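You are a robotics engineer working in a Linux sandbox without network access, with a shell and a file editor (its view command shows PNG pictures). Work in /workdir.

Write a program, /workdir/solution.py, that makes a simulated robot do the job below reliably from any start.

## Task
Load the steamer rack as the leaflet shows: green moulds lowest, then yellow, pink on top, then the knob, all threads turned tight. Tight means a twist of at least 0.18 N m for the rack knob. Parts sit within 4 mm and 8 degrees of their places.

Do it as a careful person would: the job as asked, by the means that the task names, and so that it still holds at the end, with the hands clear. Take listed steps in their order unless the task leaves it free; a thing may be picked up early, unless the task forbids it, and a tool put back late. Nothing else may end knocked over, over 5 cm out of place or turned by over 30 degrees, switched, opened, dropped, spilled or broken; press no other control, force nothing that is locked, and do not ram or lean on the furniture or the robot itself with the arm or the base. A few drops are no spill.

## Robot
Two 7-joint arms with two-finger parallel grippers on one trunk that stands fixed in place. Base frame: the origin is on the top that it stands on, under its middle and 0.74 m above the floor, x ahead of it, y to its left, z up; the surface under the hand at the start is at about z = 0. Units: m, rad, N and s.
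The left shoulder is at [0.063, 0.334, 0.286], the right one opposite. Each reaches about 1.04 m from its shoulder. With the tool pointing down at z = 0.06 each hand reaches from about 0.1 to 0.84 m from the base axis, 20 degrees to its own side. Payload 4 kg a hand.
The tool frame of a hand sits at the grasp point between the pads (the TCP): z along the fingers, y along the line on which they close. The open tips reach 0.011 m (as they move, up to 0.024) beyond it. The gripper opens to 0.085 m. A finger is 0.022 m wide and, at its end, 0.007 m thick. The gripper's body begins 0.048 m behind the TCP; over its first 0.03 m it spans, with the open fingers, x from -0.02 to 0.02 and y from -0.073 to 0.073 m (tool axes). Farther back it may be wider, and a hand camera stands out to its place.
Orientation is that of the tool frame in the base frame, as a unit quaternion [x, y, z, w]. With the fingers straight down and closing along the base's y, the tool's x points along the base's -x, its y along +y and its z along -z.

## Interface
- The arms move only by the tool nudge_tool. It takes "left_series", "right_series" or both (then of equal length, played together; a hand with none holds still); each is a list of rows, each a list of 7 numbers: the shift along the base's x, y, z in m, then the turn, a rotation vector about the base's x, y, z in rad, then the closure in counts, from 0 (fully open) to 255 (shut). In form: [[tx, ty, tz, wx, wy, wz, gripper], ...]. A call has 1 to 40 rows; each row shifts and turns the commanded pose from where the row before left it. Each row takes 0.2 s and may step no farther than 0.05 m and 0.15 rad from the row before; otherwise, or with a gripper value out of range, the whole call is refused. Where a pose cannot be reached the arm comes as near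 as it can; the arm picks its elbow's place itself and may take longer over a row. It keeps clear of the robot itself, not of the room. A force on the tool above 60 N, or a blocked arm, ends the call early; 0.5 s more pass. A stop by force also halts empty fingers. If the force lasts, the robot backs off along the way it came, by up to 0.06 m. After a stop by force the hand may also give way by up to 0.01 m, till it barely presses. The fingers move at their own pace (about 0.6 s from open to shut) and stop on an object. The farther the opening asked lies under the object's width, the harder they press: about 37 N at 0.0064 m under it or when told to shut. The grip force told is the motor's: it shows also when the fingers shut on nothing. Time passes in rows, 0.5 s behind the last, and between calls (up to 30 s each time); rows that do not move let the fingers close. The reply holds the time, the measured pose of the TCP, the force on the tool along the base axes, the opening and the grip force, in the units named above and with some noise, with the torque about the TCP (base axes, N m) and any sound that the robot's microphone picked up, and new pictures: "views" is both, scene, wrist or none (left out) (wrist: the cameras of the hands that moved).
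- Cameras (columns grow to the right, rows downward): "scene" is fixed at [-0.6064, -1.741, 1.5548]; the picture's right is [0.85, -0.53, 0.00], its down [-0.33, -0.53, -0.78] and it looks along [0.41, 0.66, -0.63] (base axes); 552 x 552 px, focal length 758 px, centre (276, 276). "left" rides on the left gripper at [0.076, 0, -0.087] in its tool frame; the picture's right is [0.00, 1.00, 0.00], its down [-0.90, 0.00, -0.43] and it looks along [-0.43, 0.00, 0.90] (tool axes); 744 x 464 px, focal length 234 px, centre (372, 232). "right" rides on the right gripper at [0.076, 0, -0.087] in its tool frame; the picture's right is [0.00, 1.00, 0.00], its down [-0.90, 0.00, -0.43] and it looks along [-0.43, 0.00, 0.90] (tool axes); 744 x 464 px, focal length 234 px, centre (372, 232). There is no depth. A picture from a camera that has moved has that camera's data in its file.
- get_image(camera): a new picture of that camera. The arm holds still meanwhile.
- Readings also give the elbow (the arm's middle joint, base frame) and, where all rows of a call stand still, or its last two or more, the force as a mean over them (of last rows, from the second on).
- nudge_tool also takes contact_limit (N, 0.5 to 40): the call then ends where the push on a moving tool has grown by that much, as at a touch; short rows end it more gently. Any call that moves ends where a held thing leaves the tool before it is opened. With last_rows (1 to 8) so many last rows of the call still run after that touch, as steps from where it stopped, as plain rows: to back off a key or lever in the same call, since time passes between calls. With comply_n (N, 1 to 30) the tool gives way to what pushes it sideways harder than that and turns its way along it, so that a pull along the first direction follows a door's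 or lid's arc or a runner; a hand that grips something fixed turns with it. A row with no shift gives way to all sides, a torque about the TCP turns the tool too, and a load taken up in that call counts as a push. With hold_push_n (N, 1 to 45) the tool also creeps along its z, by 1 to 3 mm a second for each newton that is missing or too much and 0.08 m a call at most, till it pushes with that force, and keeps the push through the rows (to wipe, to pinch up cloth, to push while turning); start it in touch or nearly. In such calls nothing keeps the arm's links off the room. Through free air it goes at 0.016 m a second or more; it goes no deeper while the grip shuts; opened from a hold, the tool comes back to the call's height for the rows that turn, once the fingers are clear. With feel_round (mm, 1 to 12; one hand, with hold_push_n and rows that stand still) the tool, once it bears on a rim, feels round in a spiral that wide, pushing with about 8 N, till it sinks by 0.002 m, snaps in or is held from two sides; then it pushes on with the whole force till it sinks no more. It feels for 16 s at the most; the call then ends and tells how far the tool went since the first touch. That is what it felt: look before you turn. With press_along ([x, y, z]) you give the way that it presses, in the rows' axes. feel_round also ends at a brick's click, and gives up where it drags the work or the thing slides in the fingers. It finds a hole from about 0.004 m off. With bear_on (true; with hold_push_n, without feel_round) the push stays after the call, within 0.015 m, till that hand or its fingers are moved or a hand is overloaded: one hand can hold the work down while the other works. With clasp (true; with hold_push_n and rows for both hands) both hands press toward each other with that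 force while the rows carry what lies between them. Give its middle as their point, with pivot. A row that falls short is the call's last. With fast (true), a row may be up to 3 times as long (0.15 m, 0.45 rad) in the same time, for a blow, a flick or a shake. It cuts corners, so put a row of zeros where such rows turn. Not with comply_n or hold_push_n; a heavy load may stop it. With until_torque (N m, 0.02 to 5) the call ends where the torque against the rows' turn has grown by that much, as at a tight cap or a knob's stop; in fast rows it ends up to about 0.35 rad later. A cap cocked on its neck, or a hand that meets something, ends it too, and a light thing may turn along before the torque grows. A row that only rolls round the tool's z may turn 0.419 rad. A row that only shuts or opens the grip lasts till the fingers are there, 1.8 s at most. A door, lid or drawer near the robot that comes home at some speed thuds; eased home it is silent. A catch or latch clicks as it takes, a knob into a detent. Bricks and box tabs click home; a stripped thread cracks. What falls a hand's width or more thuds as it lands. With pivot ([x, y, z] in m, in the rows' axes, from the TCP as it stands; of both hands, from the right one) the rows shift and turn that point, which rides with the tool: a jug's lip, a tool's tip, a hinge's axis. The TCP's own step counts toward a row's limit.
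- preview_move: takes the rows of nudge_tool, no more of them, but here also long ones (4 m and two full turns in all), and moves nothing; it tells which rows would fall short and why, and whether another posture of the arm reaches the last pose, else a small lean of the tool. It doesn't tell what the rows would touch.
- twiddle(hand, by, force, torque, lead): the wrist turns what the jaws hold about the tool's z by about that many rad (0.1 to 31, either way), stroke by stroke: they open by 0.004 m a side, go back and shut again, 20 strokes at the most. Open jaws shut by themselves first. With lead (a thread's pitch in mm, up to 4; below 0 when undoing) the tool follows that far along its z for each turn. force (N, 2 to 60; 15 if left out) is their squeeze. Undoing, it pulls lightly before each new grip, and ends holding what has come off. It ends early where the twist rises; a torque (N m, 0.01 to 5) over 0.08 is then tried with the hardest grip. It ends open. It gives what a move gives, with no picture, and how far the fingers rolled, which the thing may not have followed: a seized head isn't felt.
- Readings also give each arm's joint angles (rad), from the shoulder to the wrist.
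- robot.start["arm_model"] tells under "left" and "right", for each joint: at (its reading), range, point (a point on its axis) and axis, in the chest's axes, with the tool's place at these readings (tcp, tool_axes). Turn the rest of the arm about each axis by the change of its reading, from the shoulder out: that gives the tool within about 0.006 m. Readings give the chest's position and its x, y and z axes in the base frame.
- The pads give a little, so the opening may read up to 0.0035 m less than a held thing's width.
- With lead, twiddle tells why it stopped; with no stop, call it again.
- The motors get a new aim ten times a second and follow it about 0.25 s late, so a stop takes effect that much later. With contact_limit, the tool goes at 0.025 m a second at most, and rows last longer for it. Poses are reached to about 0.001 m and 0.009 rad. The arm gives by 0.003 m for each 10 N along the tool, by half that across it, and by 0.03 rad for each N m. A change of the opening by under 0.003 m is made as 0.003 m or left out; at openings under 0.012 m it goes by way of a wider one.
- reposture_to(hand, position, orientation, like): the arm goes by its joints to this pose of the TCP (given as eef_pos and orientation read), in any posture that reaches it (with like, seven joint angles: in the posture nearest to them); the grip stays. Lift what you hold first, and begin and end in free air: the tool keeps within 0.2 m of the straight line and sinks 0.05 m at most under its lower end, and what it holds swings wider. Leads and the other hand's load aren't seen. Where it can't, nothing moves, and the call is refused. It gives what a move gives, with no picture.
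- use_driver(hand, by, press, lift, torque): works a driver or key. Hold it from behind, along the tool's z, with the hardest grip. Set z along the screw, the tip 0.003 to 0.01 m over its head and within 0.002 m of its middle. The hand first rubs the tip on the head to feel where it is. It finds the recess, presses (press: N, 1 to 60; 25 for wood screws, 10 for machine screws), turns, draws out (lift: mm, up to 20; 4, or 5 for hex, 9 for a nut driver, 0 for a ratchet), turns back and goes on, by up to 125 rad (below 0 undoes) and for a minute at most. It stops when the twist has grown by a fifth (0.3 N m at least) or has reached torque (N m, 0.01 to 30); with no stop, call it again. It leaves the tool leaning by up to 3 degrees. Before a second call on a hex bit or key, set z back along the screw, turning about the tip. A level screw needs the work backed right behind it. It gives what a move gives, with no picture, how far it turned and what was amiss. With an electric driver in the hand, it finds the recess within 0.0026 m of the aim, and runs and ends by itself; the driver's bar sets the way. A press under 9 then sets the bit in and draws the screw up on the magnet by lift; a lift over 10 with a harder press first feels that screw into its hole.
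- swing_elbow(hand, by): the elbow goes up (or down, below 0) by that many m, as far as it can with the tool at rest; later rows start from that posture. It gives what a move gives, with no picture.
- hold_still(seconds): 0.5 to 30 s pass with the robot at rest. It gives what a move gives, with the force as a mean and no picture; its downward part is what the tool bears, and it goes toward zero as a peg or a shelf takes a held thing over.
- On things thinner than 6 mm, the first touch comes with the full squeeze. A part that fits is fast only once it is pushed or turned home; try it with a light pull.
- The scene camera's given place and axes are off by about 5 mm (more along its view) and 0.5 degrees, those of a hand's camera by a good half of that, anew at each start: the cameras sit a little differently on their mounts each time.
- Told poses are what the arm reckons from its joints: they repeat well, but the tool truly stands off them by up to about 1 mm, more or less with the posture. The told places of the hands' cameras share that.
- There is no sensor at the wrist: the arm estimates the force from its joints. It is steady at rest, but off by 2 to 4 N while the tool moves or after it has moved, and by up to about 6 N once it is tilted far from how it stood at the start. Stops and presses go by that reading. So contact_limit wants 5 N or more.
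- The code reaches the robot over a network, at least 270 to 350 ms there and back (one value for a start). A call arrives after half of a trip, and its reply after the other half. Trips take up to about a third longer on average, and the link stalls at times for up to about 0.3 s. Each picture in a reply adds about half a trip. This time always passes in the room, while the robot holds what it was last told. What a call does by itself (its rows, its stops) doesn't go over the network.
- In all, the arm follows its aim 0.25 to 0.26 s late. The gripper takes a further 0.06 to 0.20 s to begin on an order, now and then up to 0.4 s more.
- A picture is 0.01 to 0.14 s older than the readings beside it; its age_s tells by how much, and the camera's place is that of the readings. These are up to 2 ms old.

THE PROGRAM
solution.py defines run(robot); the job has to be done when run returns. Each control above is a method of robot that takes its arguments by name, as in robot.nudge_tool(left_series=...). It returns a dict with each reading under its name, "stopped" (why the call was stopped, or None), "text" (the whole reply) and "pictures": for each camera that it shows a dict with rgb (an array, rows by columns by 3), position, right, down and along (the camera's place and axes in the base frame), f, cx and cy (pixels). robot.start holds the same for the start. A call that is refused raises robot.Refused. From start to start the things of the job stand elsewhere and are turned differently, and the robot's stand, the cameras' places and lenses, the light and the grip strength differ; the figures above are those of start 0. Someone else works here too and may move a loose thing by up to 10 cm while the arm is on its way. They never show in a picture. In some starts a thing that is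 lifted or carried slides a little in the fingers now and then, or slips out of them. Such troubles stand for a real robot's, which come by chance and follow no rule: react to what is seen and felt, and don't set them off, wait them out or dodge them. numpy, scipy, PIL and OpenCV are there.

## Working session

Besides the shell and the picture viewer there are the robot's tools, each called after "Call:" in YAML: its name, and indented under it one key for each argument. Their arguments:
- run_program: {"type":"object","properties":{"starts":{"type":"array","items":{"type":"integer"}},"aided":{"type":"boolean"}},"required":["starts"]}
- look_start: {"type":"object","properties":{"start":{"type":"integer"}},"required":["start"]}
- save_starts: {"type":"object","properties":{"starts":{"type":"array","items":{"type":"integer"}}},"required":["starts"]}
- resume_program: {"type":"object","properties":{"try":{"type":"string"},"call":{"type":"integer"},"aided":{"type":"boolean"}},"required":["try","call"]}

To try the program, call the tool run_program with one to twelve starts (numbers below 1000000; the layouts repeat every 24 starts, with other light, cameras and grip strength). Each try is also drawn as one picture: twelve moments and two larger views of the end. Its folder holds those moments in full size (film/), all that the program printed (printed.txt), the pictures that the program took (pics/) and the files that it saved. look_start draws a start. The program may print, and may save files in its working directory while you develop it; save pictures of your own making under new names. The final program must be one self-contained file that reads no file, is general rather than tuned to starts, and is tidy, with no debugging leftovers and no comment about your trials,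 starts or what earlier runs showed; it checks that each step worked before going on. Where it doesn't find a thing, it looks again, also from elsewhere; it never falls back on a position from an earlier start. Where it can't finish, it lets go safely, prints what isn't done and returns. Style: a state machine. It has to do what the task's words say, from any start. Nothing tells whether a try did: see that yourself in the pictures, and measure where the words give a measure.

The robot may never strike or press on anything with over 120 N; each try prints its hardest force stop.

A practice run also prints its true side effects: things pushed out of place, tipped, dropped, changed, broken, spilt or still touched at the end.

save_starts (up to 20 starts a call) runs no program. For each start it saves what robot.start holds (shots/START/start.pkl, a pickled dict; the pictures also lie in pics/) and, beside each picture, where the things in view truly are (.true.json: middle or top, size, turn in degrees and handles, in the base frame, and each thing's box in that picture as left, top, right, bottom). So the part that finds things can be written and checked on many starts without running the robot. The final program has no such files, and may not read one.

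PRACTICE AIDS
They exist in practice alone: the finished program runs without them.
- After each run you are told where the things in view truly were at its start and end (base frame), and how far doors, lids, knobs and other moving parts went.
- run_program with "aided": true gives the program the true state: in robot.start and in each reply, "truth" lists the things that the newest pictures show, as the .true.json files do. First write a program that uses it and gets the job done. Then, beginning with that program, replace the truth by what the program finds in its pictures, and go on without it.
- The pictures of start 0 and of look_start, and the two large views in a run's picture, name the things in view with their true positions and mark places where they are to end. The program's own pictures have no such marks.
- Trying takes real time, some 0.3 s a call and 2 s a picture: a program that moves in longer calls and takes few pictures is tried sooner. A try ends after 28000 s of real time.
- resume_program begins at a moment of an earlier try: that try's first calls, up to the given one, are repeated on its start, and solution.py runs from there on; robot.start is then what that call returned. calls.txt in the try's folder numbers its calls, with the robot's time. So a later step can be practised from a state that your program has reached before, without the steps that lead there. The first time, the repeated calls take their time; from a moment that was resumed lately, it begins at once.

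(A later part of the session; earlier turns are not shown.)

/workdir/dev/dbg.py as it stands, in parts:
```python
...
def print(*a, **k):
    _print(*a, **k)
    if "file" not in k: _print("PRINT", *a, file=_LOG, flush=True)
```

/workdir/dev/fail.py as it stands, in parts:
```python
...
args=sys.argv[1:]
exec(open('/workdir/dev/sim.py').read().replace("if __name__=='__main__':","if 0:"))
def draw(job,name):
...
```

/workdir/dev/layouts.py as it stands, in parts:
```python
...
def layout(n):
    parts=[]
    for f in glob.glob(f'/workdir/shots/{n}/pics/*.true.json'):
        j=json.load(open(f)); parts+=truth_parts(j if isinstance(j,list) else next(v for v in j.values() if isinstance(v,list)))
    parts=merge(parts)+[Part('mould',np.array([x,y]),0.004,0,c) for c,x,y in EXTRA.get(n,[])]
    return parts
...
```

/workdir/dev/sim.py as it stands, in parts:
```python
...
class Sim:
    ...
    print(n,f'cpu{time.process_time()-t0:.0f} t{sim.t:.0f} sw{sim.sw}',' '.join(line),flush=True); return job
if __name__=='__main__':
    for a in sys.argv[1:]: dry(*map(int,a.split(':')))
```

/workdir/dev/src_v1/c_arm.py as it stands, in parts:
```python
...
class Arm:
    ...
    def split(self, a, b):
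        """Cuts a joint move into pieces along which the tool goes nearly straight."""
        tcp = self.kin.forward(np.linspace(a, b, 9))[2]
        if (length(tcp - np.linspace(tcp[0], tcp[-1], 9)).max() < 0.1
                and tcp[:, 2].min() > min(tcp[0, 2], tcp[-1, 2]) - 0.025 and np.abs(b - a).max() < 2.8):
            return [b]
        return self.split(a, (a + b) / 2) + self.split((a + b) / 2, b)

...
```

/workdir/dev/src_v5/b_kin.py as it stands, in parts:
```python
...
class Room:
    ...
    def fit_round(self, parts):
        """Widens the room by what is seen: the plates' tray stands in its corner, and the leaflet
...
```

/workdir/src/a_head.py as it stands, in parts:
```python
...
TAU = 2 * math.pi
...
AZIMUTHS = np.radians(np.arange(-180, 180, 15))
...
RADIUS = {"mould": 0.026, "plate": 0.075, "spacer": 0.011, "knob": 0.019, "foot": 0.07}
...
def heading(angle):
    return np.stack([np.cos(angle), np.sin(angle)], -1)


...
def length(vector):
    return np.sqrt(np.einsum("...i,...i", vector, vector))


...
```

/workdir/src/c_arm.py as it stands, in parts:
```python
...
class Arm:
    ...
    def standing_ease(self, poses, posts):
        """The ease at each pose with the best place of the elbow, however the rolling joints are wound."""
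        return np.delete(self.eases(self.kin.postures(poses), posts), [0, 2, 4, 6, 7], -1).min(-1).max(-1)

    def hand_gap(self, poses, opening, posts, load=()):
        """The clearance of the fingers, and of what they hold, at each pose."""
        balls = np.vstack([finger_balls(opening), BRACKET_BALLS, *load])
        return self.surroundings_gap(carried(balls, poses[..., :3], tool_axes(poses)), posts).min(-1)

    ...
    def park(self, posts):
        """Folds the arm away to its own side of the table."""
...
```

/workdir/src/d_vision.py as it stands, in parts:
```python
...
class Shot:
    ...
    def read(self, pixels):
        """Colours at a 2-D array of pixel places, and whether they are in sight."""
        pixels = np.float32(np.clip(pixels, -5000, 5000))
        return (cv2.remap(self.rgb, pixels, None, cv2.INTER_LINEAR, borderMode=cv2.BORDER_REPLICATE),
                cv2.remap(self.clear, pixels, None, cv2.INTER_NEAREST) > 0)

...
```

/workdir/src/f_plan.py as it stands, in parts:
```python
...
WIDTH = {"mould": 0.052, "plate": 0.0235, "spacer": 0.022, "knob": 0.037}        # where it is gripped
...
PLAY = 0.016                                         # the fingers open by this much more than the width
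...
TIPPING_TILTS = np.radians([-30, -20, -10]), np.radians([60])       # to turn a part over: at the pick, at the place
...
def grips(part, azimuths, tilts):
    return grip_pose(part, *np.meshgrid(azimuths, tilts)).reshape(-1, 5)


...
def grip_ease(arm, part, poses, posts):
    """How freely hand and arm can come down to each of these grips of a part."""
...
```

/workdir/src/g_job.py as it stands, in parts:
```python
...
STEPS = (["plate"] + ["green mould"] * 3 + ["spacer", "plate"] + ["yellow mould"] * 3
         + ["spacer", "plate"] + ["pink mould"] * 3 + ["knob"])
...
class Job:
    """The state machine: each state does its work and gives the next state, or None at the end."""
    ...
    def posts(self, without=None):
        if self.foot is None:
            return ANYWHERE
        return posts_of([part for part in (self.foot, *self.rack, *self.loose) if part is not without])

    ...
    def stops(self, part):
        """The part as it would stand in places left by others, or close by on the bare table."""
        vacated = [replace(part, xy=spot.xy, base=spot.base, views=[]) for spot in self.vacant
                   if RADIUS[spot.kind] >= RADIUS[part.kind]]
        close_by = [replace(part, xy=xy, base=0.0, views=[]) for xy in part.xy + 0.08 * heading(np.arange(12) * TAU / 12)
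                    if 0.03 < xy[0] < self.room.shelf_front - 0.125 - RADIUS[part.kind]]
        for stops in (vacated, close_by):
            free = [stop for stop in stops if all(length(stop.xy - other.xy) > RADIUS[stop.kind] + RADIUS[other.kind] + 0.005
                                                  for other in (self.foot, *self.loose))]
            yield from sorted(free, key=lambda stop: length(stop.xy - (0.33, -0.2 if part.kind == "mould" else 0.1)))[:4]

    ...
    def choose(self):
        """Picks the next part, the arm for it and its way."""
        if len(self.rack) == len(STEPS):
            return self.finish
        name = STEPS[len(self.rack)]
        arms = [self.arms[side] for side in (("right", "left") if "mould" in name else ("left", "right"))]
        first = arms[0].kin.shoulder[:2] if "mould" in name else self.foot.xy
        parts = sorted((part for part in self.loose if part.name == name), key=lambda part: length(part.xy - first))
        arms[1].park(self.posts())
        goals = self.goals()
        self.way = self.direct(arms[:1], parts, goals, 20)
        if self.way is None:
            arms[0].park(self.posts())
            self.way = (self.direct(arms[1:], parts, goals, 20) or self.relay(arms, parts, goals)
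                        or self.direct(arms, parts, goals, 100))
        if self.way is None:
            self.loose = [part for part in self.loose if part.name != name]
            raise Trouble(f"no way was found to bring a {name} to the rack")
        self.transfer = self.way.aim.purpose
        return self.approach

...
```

```bash
cd /workdir && python3 - <<'E'
def sub(p,a,b,n=1):
    s=open(p).read(); assert s.count(a)==n,(p,a,s.count(a)); open(p,'w').write(s.replace(a,b))
G='src/g_job.py'
sub(G,'''        parts = sorted((part for part in self.loose if part.name == name), key=lambda part: length(part.xy - first))
        arms[1].park(self.posts())
        goals = self.goals()
''','''        named = sorted((part for part in self.loose if part.name == name), key=lambda part: length(part.xy - first))
        parts, goals = [part for part in named if not part.tip], self.goals()
        if not parts:                                # it has to be turned over first, by a quarter turn at a time
            parts = named[:1]
            goals = [replace(stop, tip=0.0 if stop.lying else math.pi / 2) for stop in self.stops(parts[0])]
        arms[1].park(self.posts())
''')
sub(G,'''for other in (self.foot, *self.loose))]''','''for other in (self.foot, *self.loose) if other is not part)]''')
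E
cat > dev/t_tip.py <<'E'
exec(open('/workdir/dev/sim.py').read().split("if __name__")[0])
def case(n,seed,verbose=False):
    rng=np.random.default_rng([n,seed]); sim=Sim(n); job=Job(sim); parts=layout(n%24)
    job.foot=[p for p in parts if p.kind=='foot'][0]; job.loose=[p for p in parts if p.kind!='foot']; job.room.fit_round(parts)
    k=rng.choice([i for i,s in enumerate(STEPS) if s!='plate'])
    def take(name):
        first=job.arms['right'].kin.shoulder[:2] if 'mould' in name else job.foot.xy
        p=min((p for p in job.loose if p.name==name),key=lambda p:length(p.xy-first)); job.loose.remove(p); job.vacant.append(p); return p
    p=None
    for i in range(k+1):
        q=take(STEPS[i])
        if i==k: p=q
    n_done=k
    while 'mould' in STEPS[k] and STEPS[n_done+1]==STEPS[k]: take(STEPS[k]); n_done+=1
    for i in range(n_done): job.rack.append(job.goals()[0])
    for _ in range(200):
        xy=p.xy+rng.uniform(.01,.05)*heading(rng.uniform(0,TAU))+(job.foot.xy-p.xy)*rng.uniform(0,.4)*(rng.random()<.3)
        if all(length(xy-o.xy)>RADIUS[p.kind]+RADIUS[o.kind]+.002 for o in [job.foot]+job.loose): break
    t=replace(p,xy=xy,base=.002,tip=math.pi if rng.random()<.2 and p.kind!='spacer' else math.pi/2,yaw=rng.uniform(-math.pi,math.pi)); job.loose.append(t)
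    for arm in job.arms.values(): arm.park(job.posts())
    t0=time.process_time(); head=f'{n}:{seed} {t.name} {t.xy} tip {math.degrees(t.tip):.0f} yaw {math.degrees(t.yaw):.0f}'
    try:
        job.choose(); m=job.transfer; print(head,'OK',m.arm.side,'tilt',round(math.degrees(m.pick[4])),'to',m.goal.xy,f'tip {m.goal.tip:.1f} cpu {time.process_time()-t0:.0f}',flush=True)
    except Trouble as e:
        job.loose.append(t); info=[]
        for arm in job.arms.values():
            picks=grips(t,[t.yaw+math.pi] if t.lying else AZIMUTHS[::8],np.radians([-30,-20,-10,0,10]))[:5]; posts=job.posts(t)
            info.append(f"{arm.side} hand {(arm.hand_gap(picks,WIDTH[t.kind]+PLAY,posts)*1000).round()} arm {arm.standing_ease(picks,posts).round(1)} places {[int((grip_ease(arm,replace(s,tip=0),grips(replace(s,tip=0),AZIMUTHS,TIPPING_TILTS[1]),posts)>=0).sum()) for s in job.stops(t)]}")
        print(head,'FAIL',f'cpu {time.process_time()-t0:.0f}',*info,sep='\n     ' if 0 else ' ',flush=True)
for a in sys.argv[1:]: case(*map(int,a.split(':')))
E
export OMP_NUM_THREADS=1; for n in $(seq 0 23); do echo $n:1; done | timeout 550 xargs -P2 -n3 python3 dev/t_tip.py 2>&1 | cut -c1-420
```

```text
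3:1 knob [ 0.437 -0.166] tip 90 yaw -62 FAIL cpu 2 left hand [-15. -19. -24. -26. -25.] arm [-10.   -0.5   0.2   0.3   0.6] places [11, 6, 8, 4] right hand [-15. -19. -24. -26. -25.] arm [-0.1  0.4  0.2  0.3  0.6] places [9, 10, 7, 2]
0:1 yellow mould [ 0.391 -0.409] tip 90 yaw -179 FAIL cpu 2 left hand [22. 22. 22. 22. 22.] arm [-10. -10. -10. -10. -10.] places [0, 0, 3, 2] right hand [22. 22. 22. 22. 22.] arm [-1.1 -0.4  0.2  0.9  1.5] places [3, 3, 5, 5]
4:1 yellow mould [ 0.325 -0.29 ] tip 180 yaw 83 OK left tilt -20 to [ 0.308 -0.39 ] tip 1.6 cpu 1
5:1 green mould [ 0.393 -0.275] tip 180 yaw -26 OK right tilt -20 to [0.308 0.203] tip 1.6 cpu 2
1:1 yellow mould [ 0.302 -0.442] tip 180 yaw -152 OK right tilt -30 to [ 0.336 -0.44 ] tip 1.6 cpu 10
6:1 green mould [ 0.169 -0.152] tip 90 yaw 56 FAIL cpu 6 left hand [11. 15. 18. 20. 23.] arm [0.1 0.5 1.2 1.6 0.2] places [3, 2, 2, 10, 3, 6] right hand [11. 15. 18. 20. 23.] arm [ 0.1  0.5 -0.  -0.7 -1.4] places [4, 4, 2, 7, 3, 5]
7:1 pink mould [ 0.464 -0.141] tip 90 yaw 177 FAIL cpu 4 left hand [-6. -2.  5. 13.  4.] arm [0.8 1.  1.2 1.5 0.8] places [2, 4, 3, 4] right hand [-6. -2.  5. 13.  4.] arm [0.5 1.  1.2 1.5 0.8] places [3, 6, 5, 7]
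8:1 pink mould [ 0.441 -0.126] tip 90 yaw -24 FAIL cpu 3 left hand [-40. -22.  -2.  -2. -13.] arm [-10.   -0.5   0.5   0.8   0.5] places [2, 4, 5, 2] right hand [-40. -22.  -2.  -2. -13.] arm [-1.5 -0.5  0.5  0.8  0.5] places [3, 6, 7, 7]
2:1 spacer [0.269 0.489] tip 90 yaw 81 OK left tilt 38 to [ 0.239 -0.014] tip 0.0 cpu 11
9:1 spacer [0.488 0.205] tip 90 yaw 131 OK left tilt 38 to [ 0.377 -0.216] tip 0.0 cpu 1
12:1 knob [0.489 0.165] tip 180 yaw 145 OK left tilt -30 to [0.308 0.203] tip 1.6 cpu 1
10:1 knob [ 0.475 -0.085] tip 90 yaw -112 OK left tilt -20 to [ 0.447 -0.057] tip 0.0 cpu 1
13:1 knob [0.397 0.159] tip 90 yaw 80 FAIL cpu 3 left hand [59. 59. 40. 20.  1.] arm [1.1 1.1 1.2 1.2 0.4] places [5, 10, 5, 3] right hand [59. 59. 40. 20.  1.] arm [-10.    0.6   1.3   1.2   0.4] places [1, 5, 5, 4]
11:1 spacer [0.413 0.237] tip 90 yaw -51 OK left tilt 38 to [ 0.286 -0.156] tip 0.0 cpu 0
14:1 green mould [ 0.263 -0.216] tip 90 yaw -149 OK left tilt -10 to [ 0.183 -0.216] tip 0.0 cpu 1
15:1 pink mould [ 0.251 -0.387] tip 90 yaw 150 FAIL cpu 2 left hand [12. 23. 37. 40. 49.] arm [ -3.   -1.7  -0.2 -10.  -10. ] places [0, 0, 0, 1] right hand [12. 23. 37. 54. 60.] arm [-10.   -3.1  -1.6  -0.8  -0.1] places [4, 3, 5, 5]
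18:1 pink mould [ 0.471 -0.123] tip 90 yaw 176 FAIL cpu 5 left hand [-6.  3. 14. 21.  7.] arm [0.3 0.7 1.1 1.6 0.8] places [3, 4, 2, 2] right hand [-6.  3. 14. 21.  7.] arm [0.3 0.7 1.1 1.6 0.8] places [5, 6, 3, 4]
19:1 yellow mould [ 0.442 -0.202] tip 180 yaw -76 OK right tilt -10 to [ 0.436 -0.24 ] tip 1.6 cpu 1
20:1 green mould [ 0.346 -0.243] tip 90 yaw 118 FAIL cpu 4 left hand [-4. -4. -4. -4. -5.] arm [1.6 1.6 1.6 1.3 0.5] places [2, 1, 2, 9] right hand [-4. -4. -4. -4. -5.] arm [0.5 0.4 0.3 0.4 0.6] places [3, 2, 4, 4]
16:1 yellow mould [ 0.359 -0.343] tip 90 yaw -16 FAIL cpu 19 left hand [31. 29. 23. 18. 11.] arm [-10.  -10.  -10.  -10.    0.4] places [0, 0, 7, 2] right hand [31. 29. 23. 18. 11.] arm [ 1.   1.6  1.1  0.4 -0.3] places [4, 6, 6, 5]
21:1 pink mould [ 0.245 -0.339] tip 90 yaw -25 FAIL cpu 2 left hand [49. 47. 45. 43. 41.] arm [-10.  -10.   -0.6   0.6  -0.4] places [0, 0, 0, 0] right hand [49. 47. 45. 43. 41.] arm [ 0.9  0.3 -0.4 -1.  -1.7] places [2, 4, 5, 6]
17:1 green mould [ 0.266 -0.253] tip 90 yaw 80 OK left tilt -30 to [0.208 0.203] tip 0.0 cpu 1
22:1 knob [0.438 0.183] tip 90 yaw -113 OK left tilt -10 to [0.434 0.166] tip 0.0 cpu 1
23:1 pink mould [ 0.202 -0.275] tip 90 yaw -102 OK right tilt 40 to [ 0.358 -0.24 ] tip 1.6 cpu 2
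```

```bash
cd /workdir; wc -l src/*.py; ls dev runs | head -150; cat src/a_head.py src/b_kin.py
```

```text
  137 src/a_head.py
  213 src/b_kin.py
  441 src/c_arm.py
  167 src/d_vision.py
  148 src/e_fit.py
   56 src/e_tipped.py
  202 src/f_plan.py
  510 src/g_job.py
 1874 total
dev:
ba1.py
base.py
bent.txt
dbg.py
e1.py
e10.py
e11.py
e12.py
e13.py
e14.py
e2.py
e3.py
e4.py
e5.py
e6.py
e7.py
e8.py
e9.py
fail.py
kin0.py
layouts.py
mont.py
off.py
par.sh
show.py
sim.py
src_v1
src_v2
src_v3
src_v4
src_v5
t_ba.py
t_col.py
t_det.py
t_disc.py
t_held.py
t_hue.py
t_knob.py
t_mask.py
t_plan.py
t_probe.py
t_prof.py
t_rim.py
t_rod.py
t_rod2.py
t_survey.py
t_tip.py
t_x.py
t_yaw.py
vis.py
why.py

runs:
003_start7
004_start7
005_start7
006_start1
007_start7
008_start0
008_start1
008_start2
009_start7
010_start7
011_start7
012_start7
013_start7
014_start1
014_start2
014_start4
014_start7
015_start20
016_start20
017_start20
018_start20
019_start0
019_start12
019_start2
019_start7
020_start12
021_start7
022_start7
023_start7
024_start25
024_start26
024_start28
024_start29
024_start30
024_start34
024_start38
024_start41
024_start42
024_start44
024_start45
024_start47
029_start51
029_start53
029_start54
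029_start56
029_start57
029_start58
029_start59
029_start61
029_start63
029_start64
029_start66
029_start67
030_start0
031_start0
031_start1
031_start12
031_start2
031_start20
031_start25
031_start4
031_start7
032_start12
032_start7
033_start20
033_start4
"""Loads the steamer rack as its leaflet shows.

Order of work: plate, three green moulds, spacer, plate, three yellow moulds, spacer, plate,
three pink moulds, knob.  Every part is round, so it is found and measured by fitting circles
to the hand cameras' pictures.  Every move is first played through on a model of arms and room.
Lengths are in m and angles in rad, in the base frame unless a comment says otherwise.
"""
import math
from collections import Counter
from dataclasses import dataclass, field, replace
from itertools import islice, product

import cv2
import numpy as np
from scipy.optimize import least_squares
from scipy.spatial.distance import cdist
from scipy.spatial.transform import Rotation

TAU = 2 * math.pi
UP = np.array([0.0, 0.0, 1.0])
AZIMUTHS = np.radians(np.arange(-180, 180, 15))

# ---------------------------------------------------------------------------------- the parts

MOULD_COLOURS = ("green", "yellow", "pink")          # from the lowest tier to the top one
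RADIUS = {"mould": 0.026, "plate": 0.075, "spacer": 0.011, "knob": 0.019, "foot": 0.07}
HEIGHT = {"mould": 0.034, "plate": 0.020, "spacer": 0.026, "knob": 0.040, "foot": 0.162}
TRAY_FLOOR = 0.004
SHEET = 0.003                                        # thickness of a plate
HUB_RADIUS, BORE_RADIUS, ROD_RADIUS = 0.012, 0.00575, 0.005
HOLE_RADIUS, HOLE_OFFSET = 0.023, 0.046
VENT_RADIUS = 0.0027
VENTS = ((0.034, 0.0), (0.048, 0.0), (0.062, 0.0), (0.066, 0.2443), (0.066, -0.2443))
COLLAR_TOP = 0.034                                   # the lowest plate rests here
TIER = HEIGHT["plate"] + HEIGHT["spacer"]
MOULD_SEAT = 0.019                                   # a seated mould's rim above its plate's underside
ROD_TOP = HEIGHT["foot"]
STRAYING = 0.14                                      # how far a part is taken to get by itself


class Trouble(Exception):
    """A step did not work out; the state machine decides what to do about it."""


@dataclass(eq=False)
class Part:
    kind: str
    xy: np.ndarray
    base: float = 0.0                                # height of its underside
    yaw: float = 0.0                                 # the way from a plate's hub to a hole, or to a lying part's top
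    colour: str = ""
    tip: float = 0.0                                 # by how much it has fallen over
    views: list = field(default_factory=list)        # pictures taken since it has stood there

    @property
    def top(self):
        return self.base + (2 * RADIUS[self.kind] if self.lying else HEIGHT[self.kind])

    @property
    def lying(self):
        """Whether it is on its side; its place is then the middle of its widest piece."""
        return 0 < self.tip < math.pi

    @property
    def racked(self):
        """Whether it is up on the rack, and not on the table or a tray."""
        return bool(self.base > 0.012)

    @property
    def name(self):
        return f"{self.colour} {self.kind}".strip()


# ------------------------------------------------------------------------------ small geometry

def wrap(angle, period=TAU):
    return (angle + period / 2) % period - period / 2


def heading(angle):
    return np.stack([np.cos(angle), np.sin(angle)], -1)


def bearing(vector):
    return np.arctan2(vector[..., 1], vector[..., 0])


def length(vector):
    return np.sqrt(np.einsum("...i,...i", vector, vector))


def cross(a, b):
    return a[..., [1, 2, 0]] * b[..., [2, 0, 1]] - a[..., [2, 0, 1]] * b[..., [1, 2, 0]]


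def turn(axis, angle):
    """Rotation matrices about the x (0), y (1) or z (2) axis."""
    angle = np.asarray(angle, float)
    i, j = (axis + 1) % 3, (axis + 2) % 3
    matrix = np.zeros(angle.shape + (3, 3))
    matrix[..., axis, axis] = 1
    matrix[..., i, i] = matrix[..., j, j] = np.cos(angle)
    matrix[..., j, i] = np.sin(angle)
    matrix[..., i, j] = -np.sin(angle)
    return matrix


def transposed(matrix):
    return np.swapaxes(matrix, -1, -2)


def tool_axes(pose):
    """A pose is (x, y, z, azimuth, tilt).  The fingers close level and across the azimuth; the
    wrist leans by the tilt towards the azimuth, and the camera is on the side away from it."""
    return turn(2, pose[..., 3]) @ turn(1, pose[..., 4]) @ np.diag([-1.0, 1.0, -1.0])


def resample(corners, step, swing, ease=False):
    """Poses along a polyline of poses, at most about `step` and `swing` apart."""
    corners = np.asarray(corners, float)
    delta = np.diff(corners, axis=0)
    cost = np.maximum(length(delta[:, :3]) / step, length(delta[:, 3:]) / swing) + 1e-9
    reach = np.r_[0, np.cumsum(cost)]
    share = np.linspace(0, 1, math.ceil(reach[-1] * (1.5 if ease else 1)) + 1)
    if ease:
        share = share * share * (3 - 2 * share)
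    return np.stack([np.interp(share * reach[-1], reach, column) for column in corners.T], -1)


def raised(pose, by):
    return pose + np.array([0, 0, by, 0, 0])


def turned(pose, by):
    return pose + np.array([0, 0, 0, by, 0])


# ---------------------------------------------------------------------------------- kinematics

class Kinematics:
    """One arm's chain.  All methods take whole arrays of postures or poses."""

    def __init__(self, model, chest):
        self.at = np.array(model["at"])
        self.low, self.high = np.array(model["range"]).T
        points, axes = np.array(model["point"]) + chest, np.array(model["axis"])
        axes /= length(axes)[:, None]
        self.hinges = np.stack([np.c_[points, np.ones(7)], np.c_[axes, np.zeros(7)]], -1)
        self.twists = np.zeros((7, 4, 4))
        self.twists[:, :3, :3] = cross(np.eye(3), axes[:, None])
        self.twists[:, :3, 3] = cross(points, axes)
        self.tool = np.r_[np.c_[np.array(model["tool_axes"]).T, model["tcp"] + chest], [(0, 0, 0, 1)]]
        joints, axes, tcp, self.upright_tool = self.forward(np.zeros(7))
        self.sense = np.sign(axes.sum(1))
        self.shoulder = np.r_[joints[0, :2], joints[1, 2]]
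        self.upper, self.fore, self.reach = np.diff(np.r_[joints[[1, 3, 5], 2], tcp[2]])

    def forward(self, q):
        """Joint points, joint axes, TCP and tool axes."""
        angle = (q - self.at)[..., None, None]
        frames = np.eye(4) + np.sin(angle) * self.twists + (1 - np.cos(angle)) * (self.twists @ self.twists)
        for i in range(1, 7):
            frames[..., i, :, :] = frames[..., i - 1, :, :] @ frames[..., i, :, :]
        hinges, tool = frames @ self.hinges, frames[..., 6, :3, :] @ self.tool
        return hinges[..., :3, 0], hinges[..., :3, 1], tool[..., 3], tool[..., :3]

    def jacobian(self, q):
        """The tool's motion for each joint (7 by 6), the elbow's rise for each, TCP and tool axes."""
        joints, hinges, tcp, tool = self.forward(q)
        rise = cross(hinges, joints[..., 3:4, :] - joints)[..., 2] * (np.arange(7) < 3)
        return np.concatenate([cross(hinges, tcp[..., None, :] - joints), hinges], -1), rise, tcp, tool

    def step(self, q, position, axes):
        """The least joint change towards a tool pose, as the arm itself makes it; the miss before it;
        and the joint change that lifts the elbow most with the tool at rest."""
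        jacobian, rise, tcp, tool = self.jacobian(q)
        miss = np.concatenate([position - tcp, 0.5 * cross(transposed(tool), transposed(axes)).sum(-2)], -1)
        wanted = np.concatenate([miss[..., None], transposed(jacobian) @ rise[..., None]], -1)
        change = jacobian @ np.linalg.solve(transposed(jacobian) @ jacobian + 1e-6 * np.eye(6), wanted)
        return q + change[..., 0], length(miss), rise - change[..., 1]

    def follow(self, q, poses):
        """The postures that rows along these poses lead through; NaN once the arm falls short."""
        track = []
        for position, axes in zip(poses[..., :3], tool_axes(poses)):
            moved = self.step(self.step(q, position, axes)[0], position, axes)[0]
            q = np.where(np.abs(moved - q).max(-1, keepdims=True) < 0.5, moved, np.nan)
            track.append(q)
        return np.array(track)

    def swings(self, q, leeway):
        """The postures on the elbow's way down and on its way up, with the tool at rest.

        They are NaN near the top of its circle: it stops short of it, and might leave it either way."""
        _, _, position, axes = self.forward(q)
        way, least_rate = np.array([[-1.0], [1.0]]), np.array([[0.02], [0.034]]) - 0.03 * leeway
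        q, track, going, before = np.stack([q, q]), [], True, 0
        for _ in range(14):
            q, _, lift = self.step(q, position, axes)
            rate = length(lift)
            free = lift * (way / (rate + 1e-9))[..., None]
            going = going & (rate > least_rate) & ((free * before).sum(-1) >= 0)
            track.append(np.where(going[..., None], q, np.nan))
            q, before = q + 0.17 * free, free
        return np.array(track)

    def agility(self, q):
        """How far a posture is from those in which the hand cannot move in some direction."""
        jacobian = self.jacobian(q)[0]
        return np.sqrt(np.abs(np.linalg.eigvalsh(transposed(jacobian) @ jacobian)[..., 0]))

    def postures(self, poses):
        """For each pose, postures over a range of elbow places; NaN where there is none."""
        position, axes = poses[:, None, :3], tool_axes(poses)[:, None]
        span = position - self.reach * axes[..., 2] - self.shoulder
        far = length(span)[..., None]
        along = (self.upper ** 2 - self.fore ** 2 + far ** 2) / (2 * far)
        side = cross(span, UP)
        side /= length(side)[..., None] + 1e-9
        swivel = np.radians(np.arange(-96, 97, 12))[:, None]
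        ring = np.cos(swivel) * cross(side, span / far) + np.sin(swivel) * side
        elbow = span / far * along + np.sqrt(np.maximum(self.upper ** 2 - along ** 2, 0)) * ring
        q1, q2 = bearing(elbow), np.arccos(np.clip(elbow[..., 2] / length(elbow), -1, 1))
        frame = turn(2, q1) @ turn(1, q2)
        fore = (transposed(frame) @ (span - elbow)[..., None])[..., 0]
        q3, q4 = bearing(fore), np.arccos(np.clip(fore[..., 2] / length(fore), -1, 1))
        rest = transposed(frame @ turn(2, q3) @ turn(1, q4)) @ axes @ self.upright_tool.T
        q5, q6 = bearing(rest[..., 2]), np.arccos(np.clip(rest[..., 2, 2], -1, 1))
        q7 = np.arctan2(rest[..., 2, 1], -rest[..., 2, 0])
        q = np.stack([q1, q2, q3, q4, q5, q6, q7], -1) * self.sense
        moved = self.step(q, position, axes)[0]
        return np.where(np.abs(moved - q).max(-1, keepdims=True) < 0.3, moved, np.nan)

    def slack(self, q):
        """The angle that each joint has left to its limit; the elbow may go closer to being folded."""
        return np.minimum(q - self.low, self.high + 0.1 * (np.arange(7) == 3) - q)

    def elbow_height(self, q):
        return self.forward(q)[0][..., 3, 2]

    def links(self, q):
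        """Balls (x, y, z, radius) that cover upper arm and forearm, and the tool's pose."""
        joints, _, tcp, tool = self.forward(q)
        shoulder, elbow, wrist = (joints[..., i, None, :] for i in (1, 3, 5))
        centres = np.concatenate([shoulder + np.array([[0.4], [0.6], [0.8], [1]]) * (elbow - shoulder),
                                  elbow + np.array([[0.25], [0.5], [0.75], [1]]) * (wrist - elbow)], -2)
        radii = np.broadcast_to([0.05, 0.05, 0.055, 0.065, 0.052, 0.048, 0.048, 0.055], centres.shape[:-1])
        return np.concatenate([centres, radii[..., None]], -1), tcp, tool


# ------------------------------------------------------------------------- the hand's own shape

CAMERA = np.array([0.076, 0.0, -0.087])              # tool frame
FULLY_OPEN = 0.085
PAD_HALF_WIDTH = 0.011
WRIST_BALLS = np.array([(0, 0, -0.25, 0.047), (0, 0, -0.2, 0.047), (0, 0, -0.145, 0.043),
                        (0.055, 0.025, -0.17, 0.025), (0.055, -0.025, -0.17, 0.025)])
BRACKET_BALLS = np.array([(0.077, 0, -0.1, 0.022), (-0.04, 0, -0.105, 0.024)])


def finger_reach(opening):
    """How far the finger tips stand beyond the TCP: they swing out as they close."""
    return math.sqrt(0.057 ** 2 - (opening / 2 - 0.005) ** 2) - 0.0321


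def finger_balls(opening):
    """Balls (x, y, z, radius) in the tool frame that cover the fingers and the palm."""
    pad, tip = opening / 2, finger_reach(opening)
    balls = [(x, pad + 0.004, tip - z, 0.004) for x in (-0.0075, 0, 0.0075)
             for z in (0.0035, 0.011, 0.019, 0.027, 0.035)]
    balls += [(0, pad + 0.008, tip - z, 0.007) for z in (0.011, 0.021, 0.031)]
    for x in (-0.011, 0, 0.011):
        balls += [(x, pad + y, tip - 0.044, 0.009) for y in (0.009, 0.022)]
        balls += [(x, y, z, 0.008) for y, z in np.linspace((pad + 0.008, tip - 0.053), (0.014, -0.08), 4)]
    for x in (-0.005, 0.005):
        balls += [(x, y, z, 0.01) for y, z in np.linspace((pad + 0.028, tip - 0.052), (0.062, -0.072), 3)]
    balls += [(0, 0.008, -0.06, 0.013), (0, 0.024, -0.076, 0.014), (0, 0.042, -0.084, 0.013)]
    balls = np.array(balls)
    return np.vstack([balls, balls * (1, -1, 1, 1)])


def carried(balls, position, axes):
    """Tool-frame balls in the base frame, for any number of tool poses."""
    centres = position[..., None, :] + balls[:, :3] @ transposed(axes)
    return np.concatenate([centres, np.broadcast_to(balls[:, 3:], centres.shape[:-1] + (1,))], -1)


# ------------------------------------------------------------------------------------ the room

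FAR = 0.06                                           # gaps wider than this need not be exact


def post_gap(balls, posts):
    """Each ball's distance from the nearest upright cylinder (x, y, radius, bottom, top)."""
    x, y, z, size = np.moveaxis(balls, -1, 0)
    gap = np.full(x.shape, FAR)
    for *middle, radius, bottom, top in posts:
        over = np.maximum(z - top, bottom - z)
        near = over - size < FAR
        if near.any():
            out, over = np.sqrt((x[near] - middle[0]) ** 2 + (y[near] - middle[1]) ** 2) - radius, over[near]
            apart = np.where((out > 0) & (over > 0), np.sqrt(out ** 2 + over ** 2), np.maximum(out, over))
            gap[near] = np.minimum(gap[near], apart - size[near])
    return gap


def ball_gap(balls, others):
    """Each ball's distance from the nearest of the others."""
    squares = ((balls[..., :3] ** 2).sum(-1)[..., None] + (others[..., None, :, :3] ** 2).sum(-1)
               - 2 * balls[..., :3] @ transposed(others[..., :3]))
    return (np.sqrt(np.abs(squares)) - others[..., None, :, 3]).min(-1) - balls[..., 3]


class Room:
    """The shelf overhead, the two walls, the leaflet and the robot's camera mast.

    Until the trays have been seen, walls and leaflet are taken to be as near as they can be."""
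    SHELF_UNDERSIDE = 0.688
    MAST = ((0, 0, 0.058, 0, 0.12), (0.025, 0, 0.04, 0.11, 0.17), (-0.06, 0, 0.05, 0.11, 0.2),
            *((0.04 - 0.235 * z, 0, 0.034, z - 0.06, z + 0.06) for z in np.arange(0.2, 0.9, 0.12)))   # it leans back
    CLUTTER = 0.06                                   # nothing loose on the table is higher
    TRAY_PLACES = np.array([(-0.047, -0.083), (-0.047, 0), (0.094, 0.083)])     # of the plates; x and y each sorted
    LAST_ROW = 0.081                                 # of the moulds, behind the shelf's front

    def __init__(self):
        self.shelf_front, self.back_wall, self.side_wall = 0.255, 0.64, 0.41
        self.leaflet_front, self.leaflet_side = 0.39, -0.08

    def fit_round(self, parts):
        """Widens the room by what is seen: the plates' tray stands in its corner, and the leaflet
        beside that tray, behind the last row of moulds."""
        plates = np.sort([part.xy for part in parts if part.kind == "plate"], axis=0)
        if len(plates):
            x, y = (plates - self.TRAY_PLACES[-len(plates):]).min(0)
            x = max([x] + sorted(part.xy[0] - self.LAST_ROW for part in parts if part.kind == "mould")[:-2])
            self.shelf_front = max(self.shelf_front, x)
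            self.back_wall = max(self.back_wall, x + 0.37)
            self.side_wall = max(self.side_wall, y + 0.31)
            self.leaflet_front = max(self.leaflet_front, x + 0.133)
            self.leaflet_side = min(self.leaflet_side, (plates - self.TRAY_PLACES[:len(plates)])[:, 1].max() - 0.37)

    def gap(self, balls):
        x, y, z, radius = np.moveaxis(balls, -1, 0)
        before, below = self.shelf_front - x, self.SHELF_UNDERSIDE - z
        shelf = np.where((before > 0) & (below > 0), np.hypot(before, below), np.maximum(before, below))
        leaflet = np.maximum.reduce([0.89 * (self.leaflet_front + 0.5 * z - x), z - 0.27, y - self.leaflet_side])
        nearest = np.minimum.reduce([shelf, leaflet, self.back_wall - x, self.side_wall - y])
        return np.minimum(nearest - radius, post_gap(balls, self.MAST))
```

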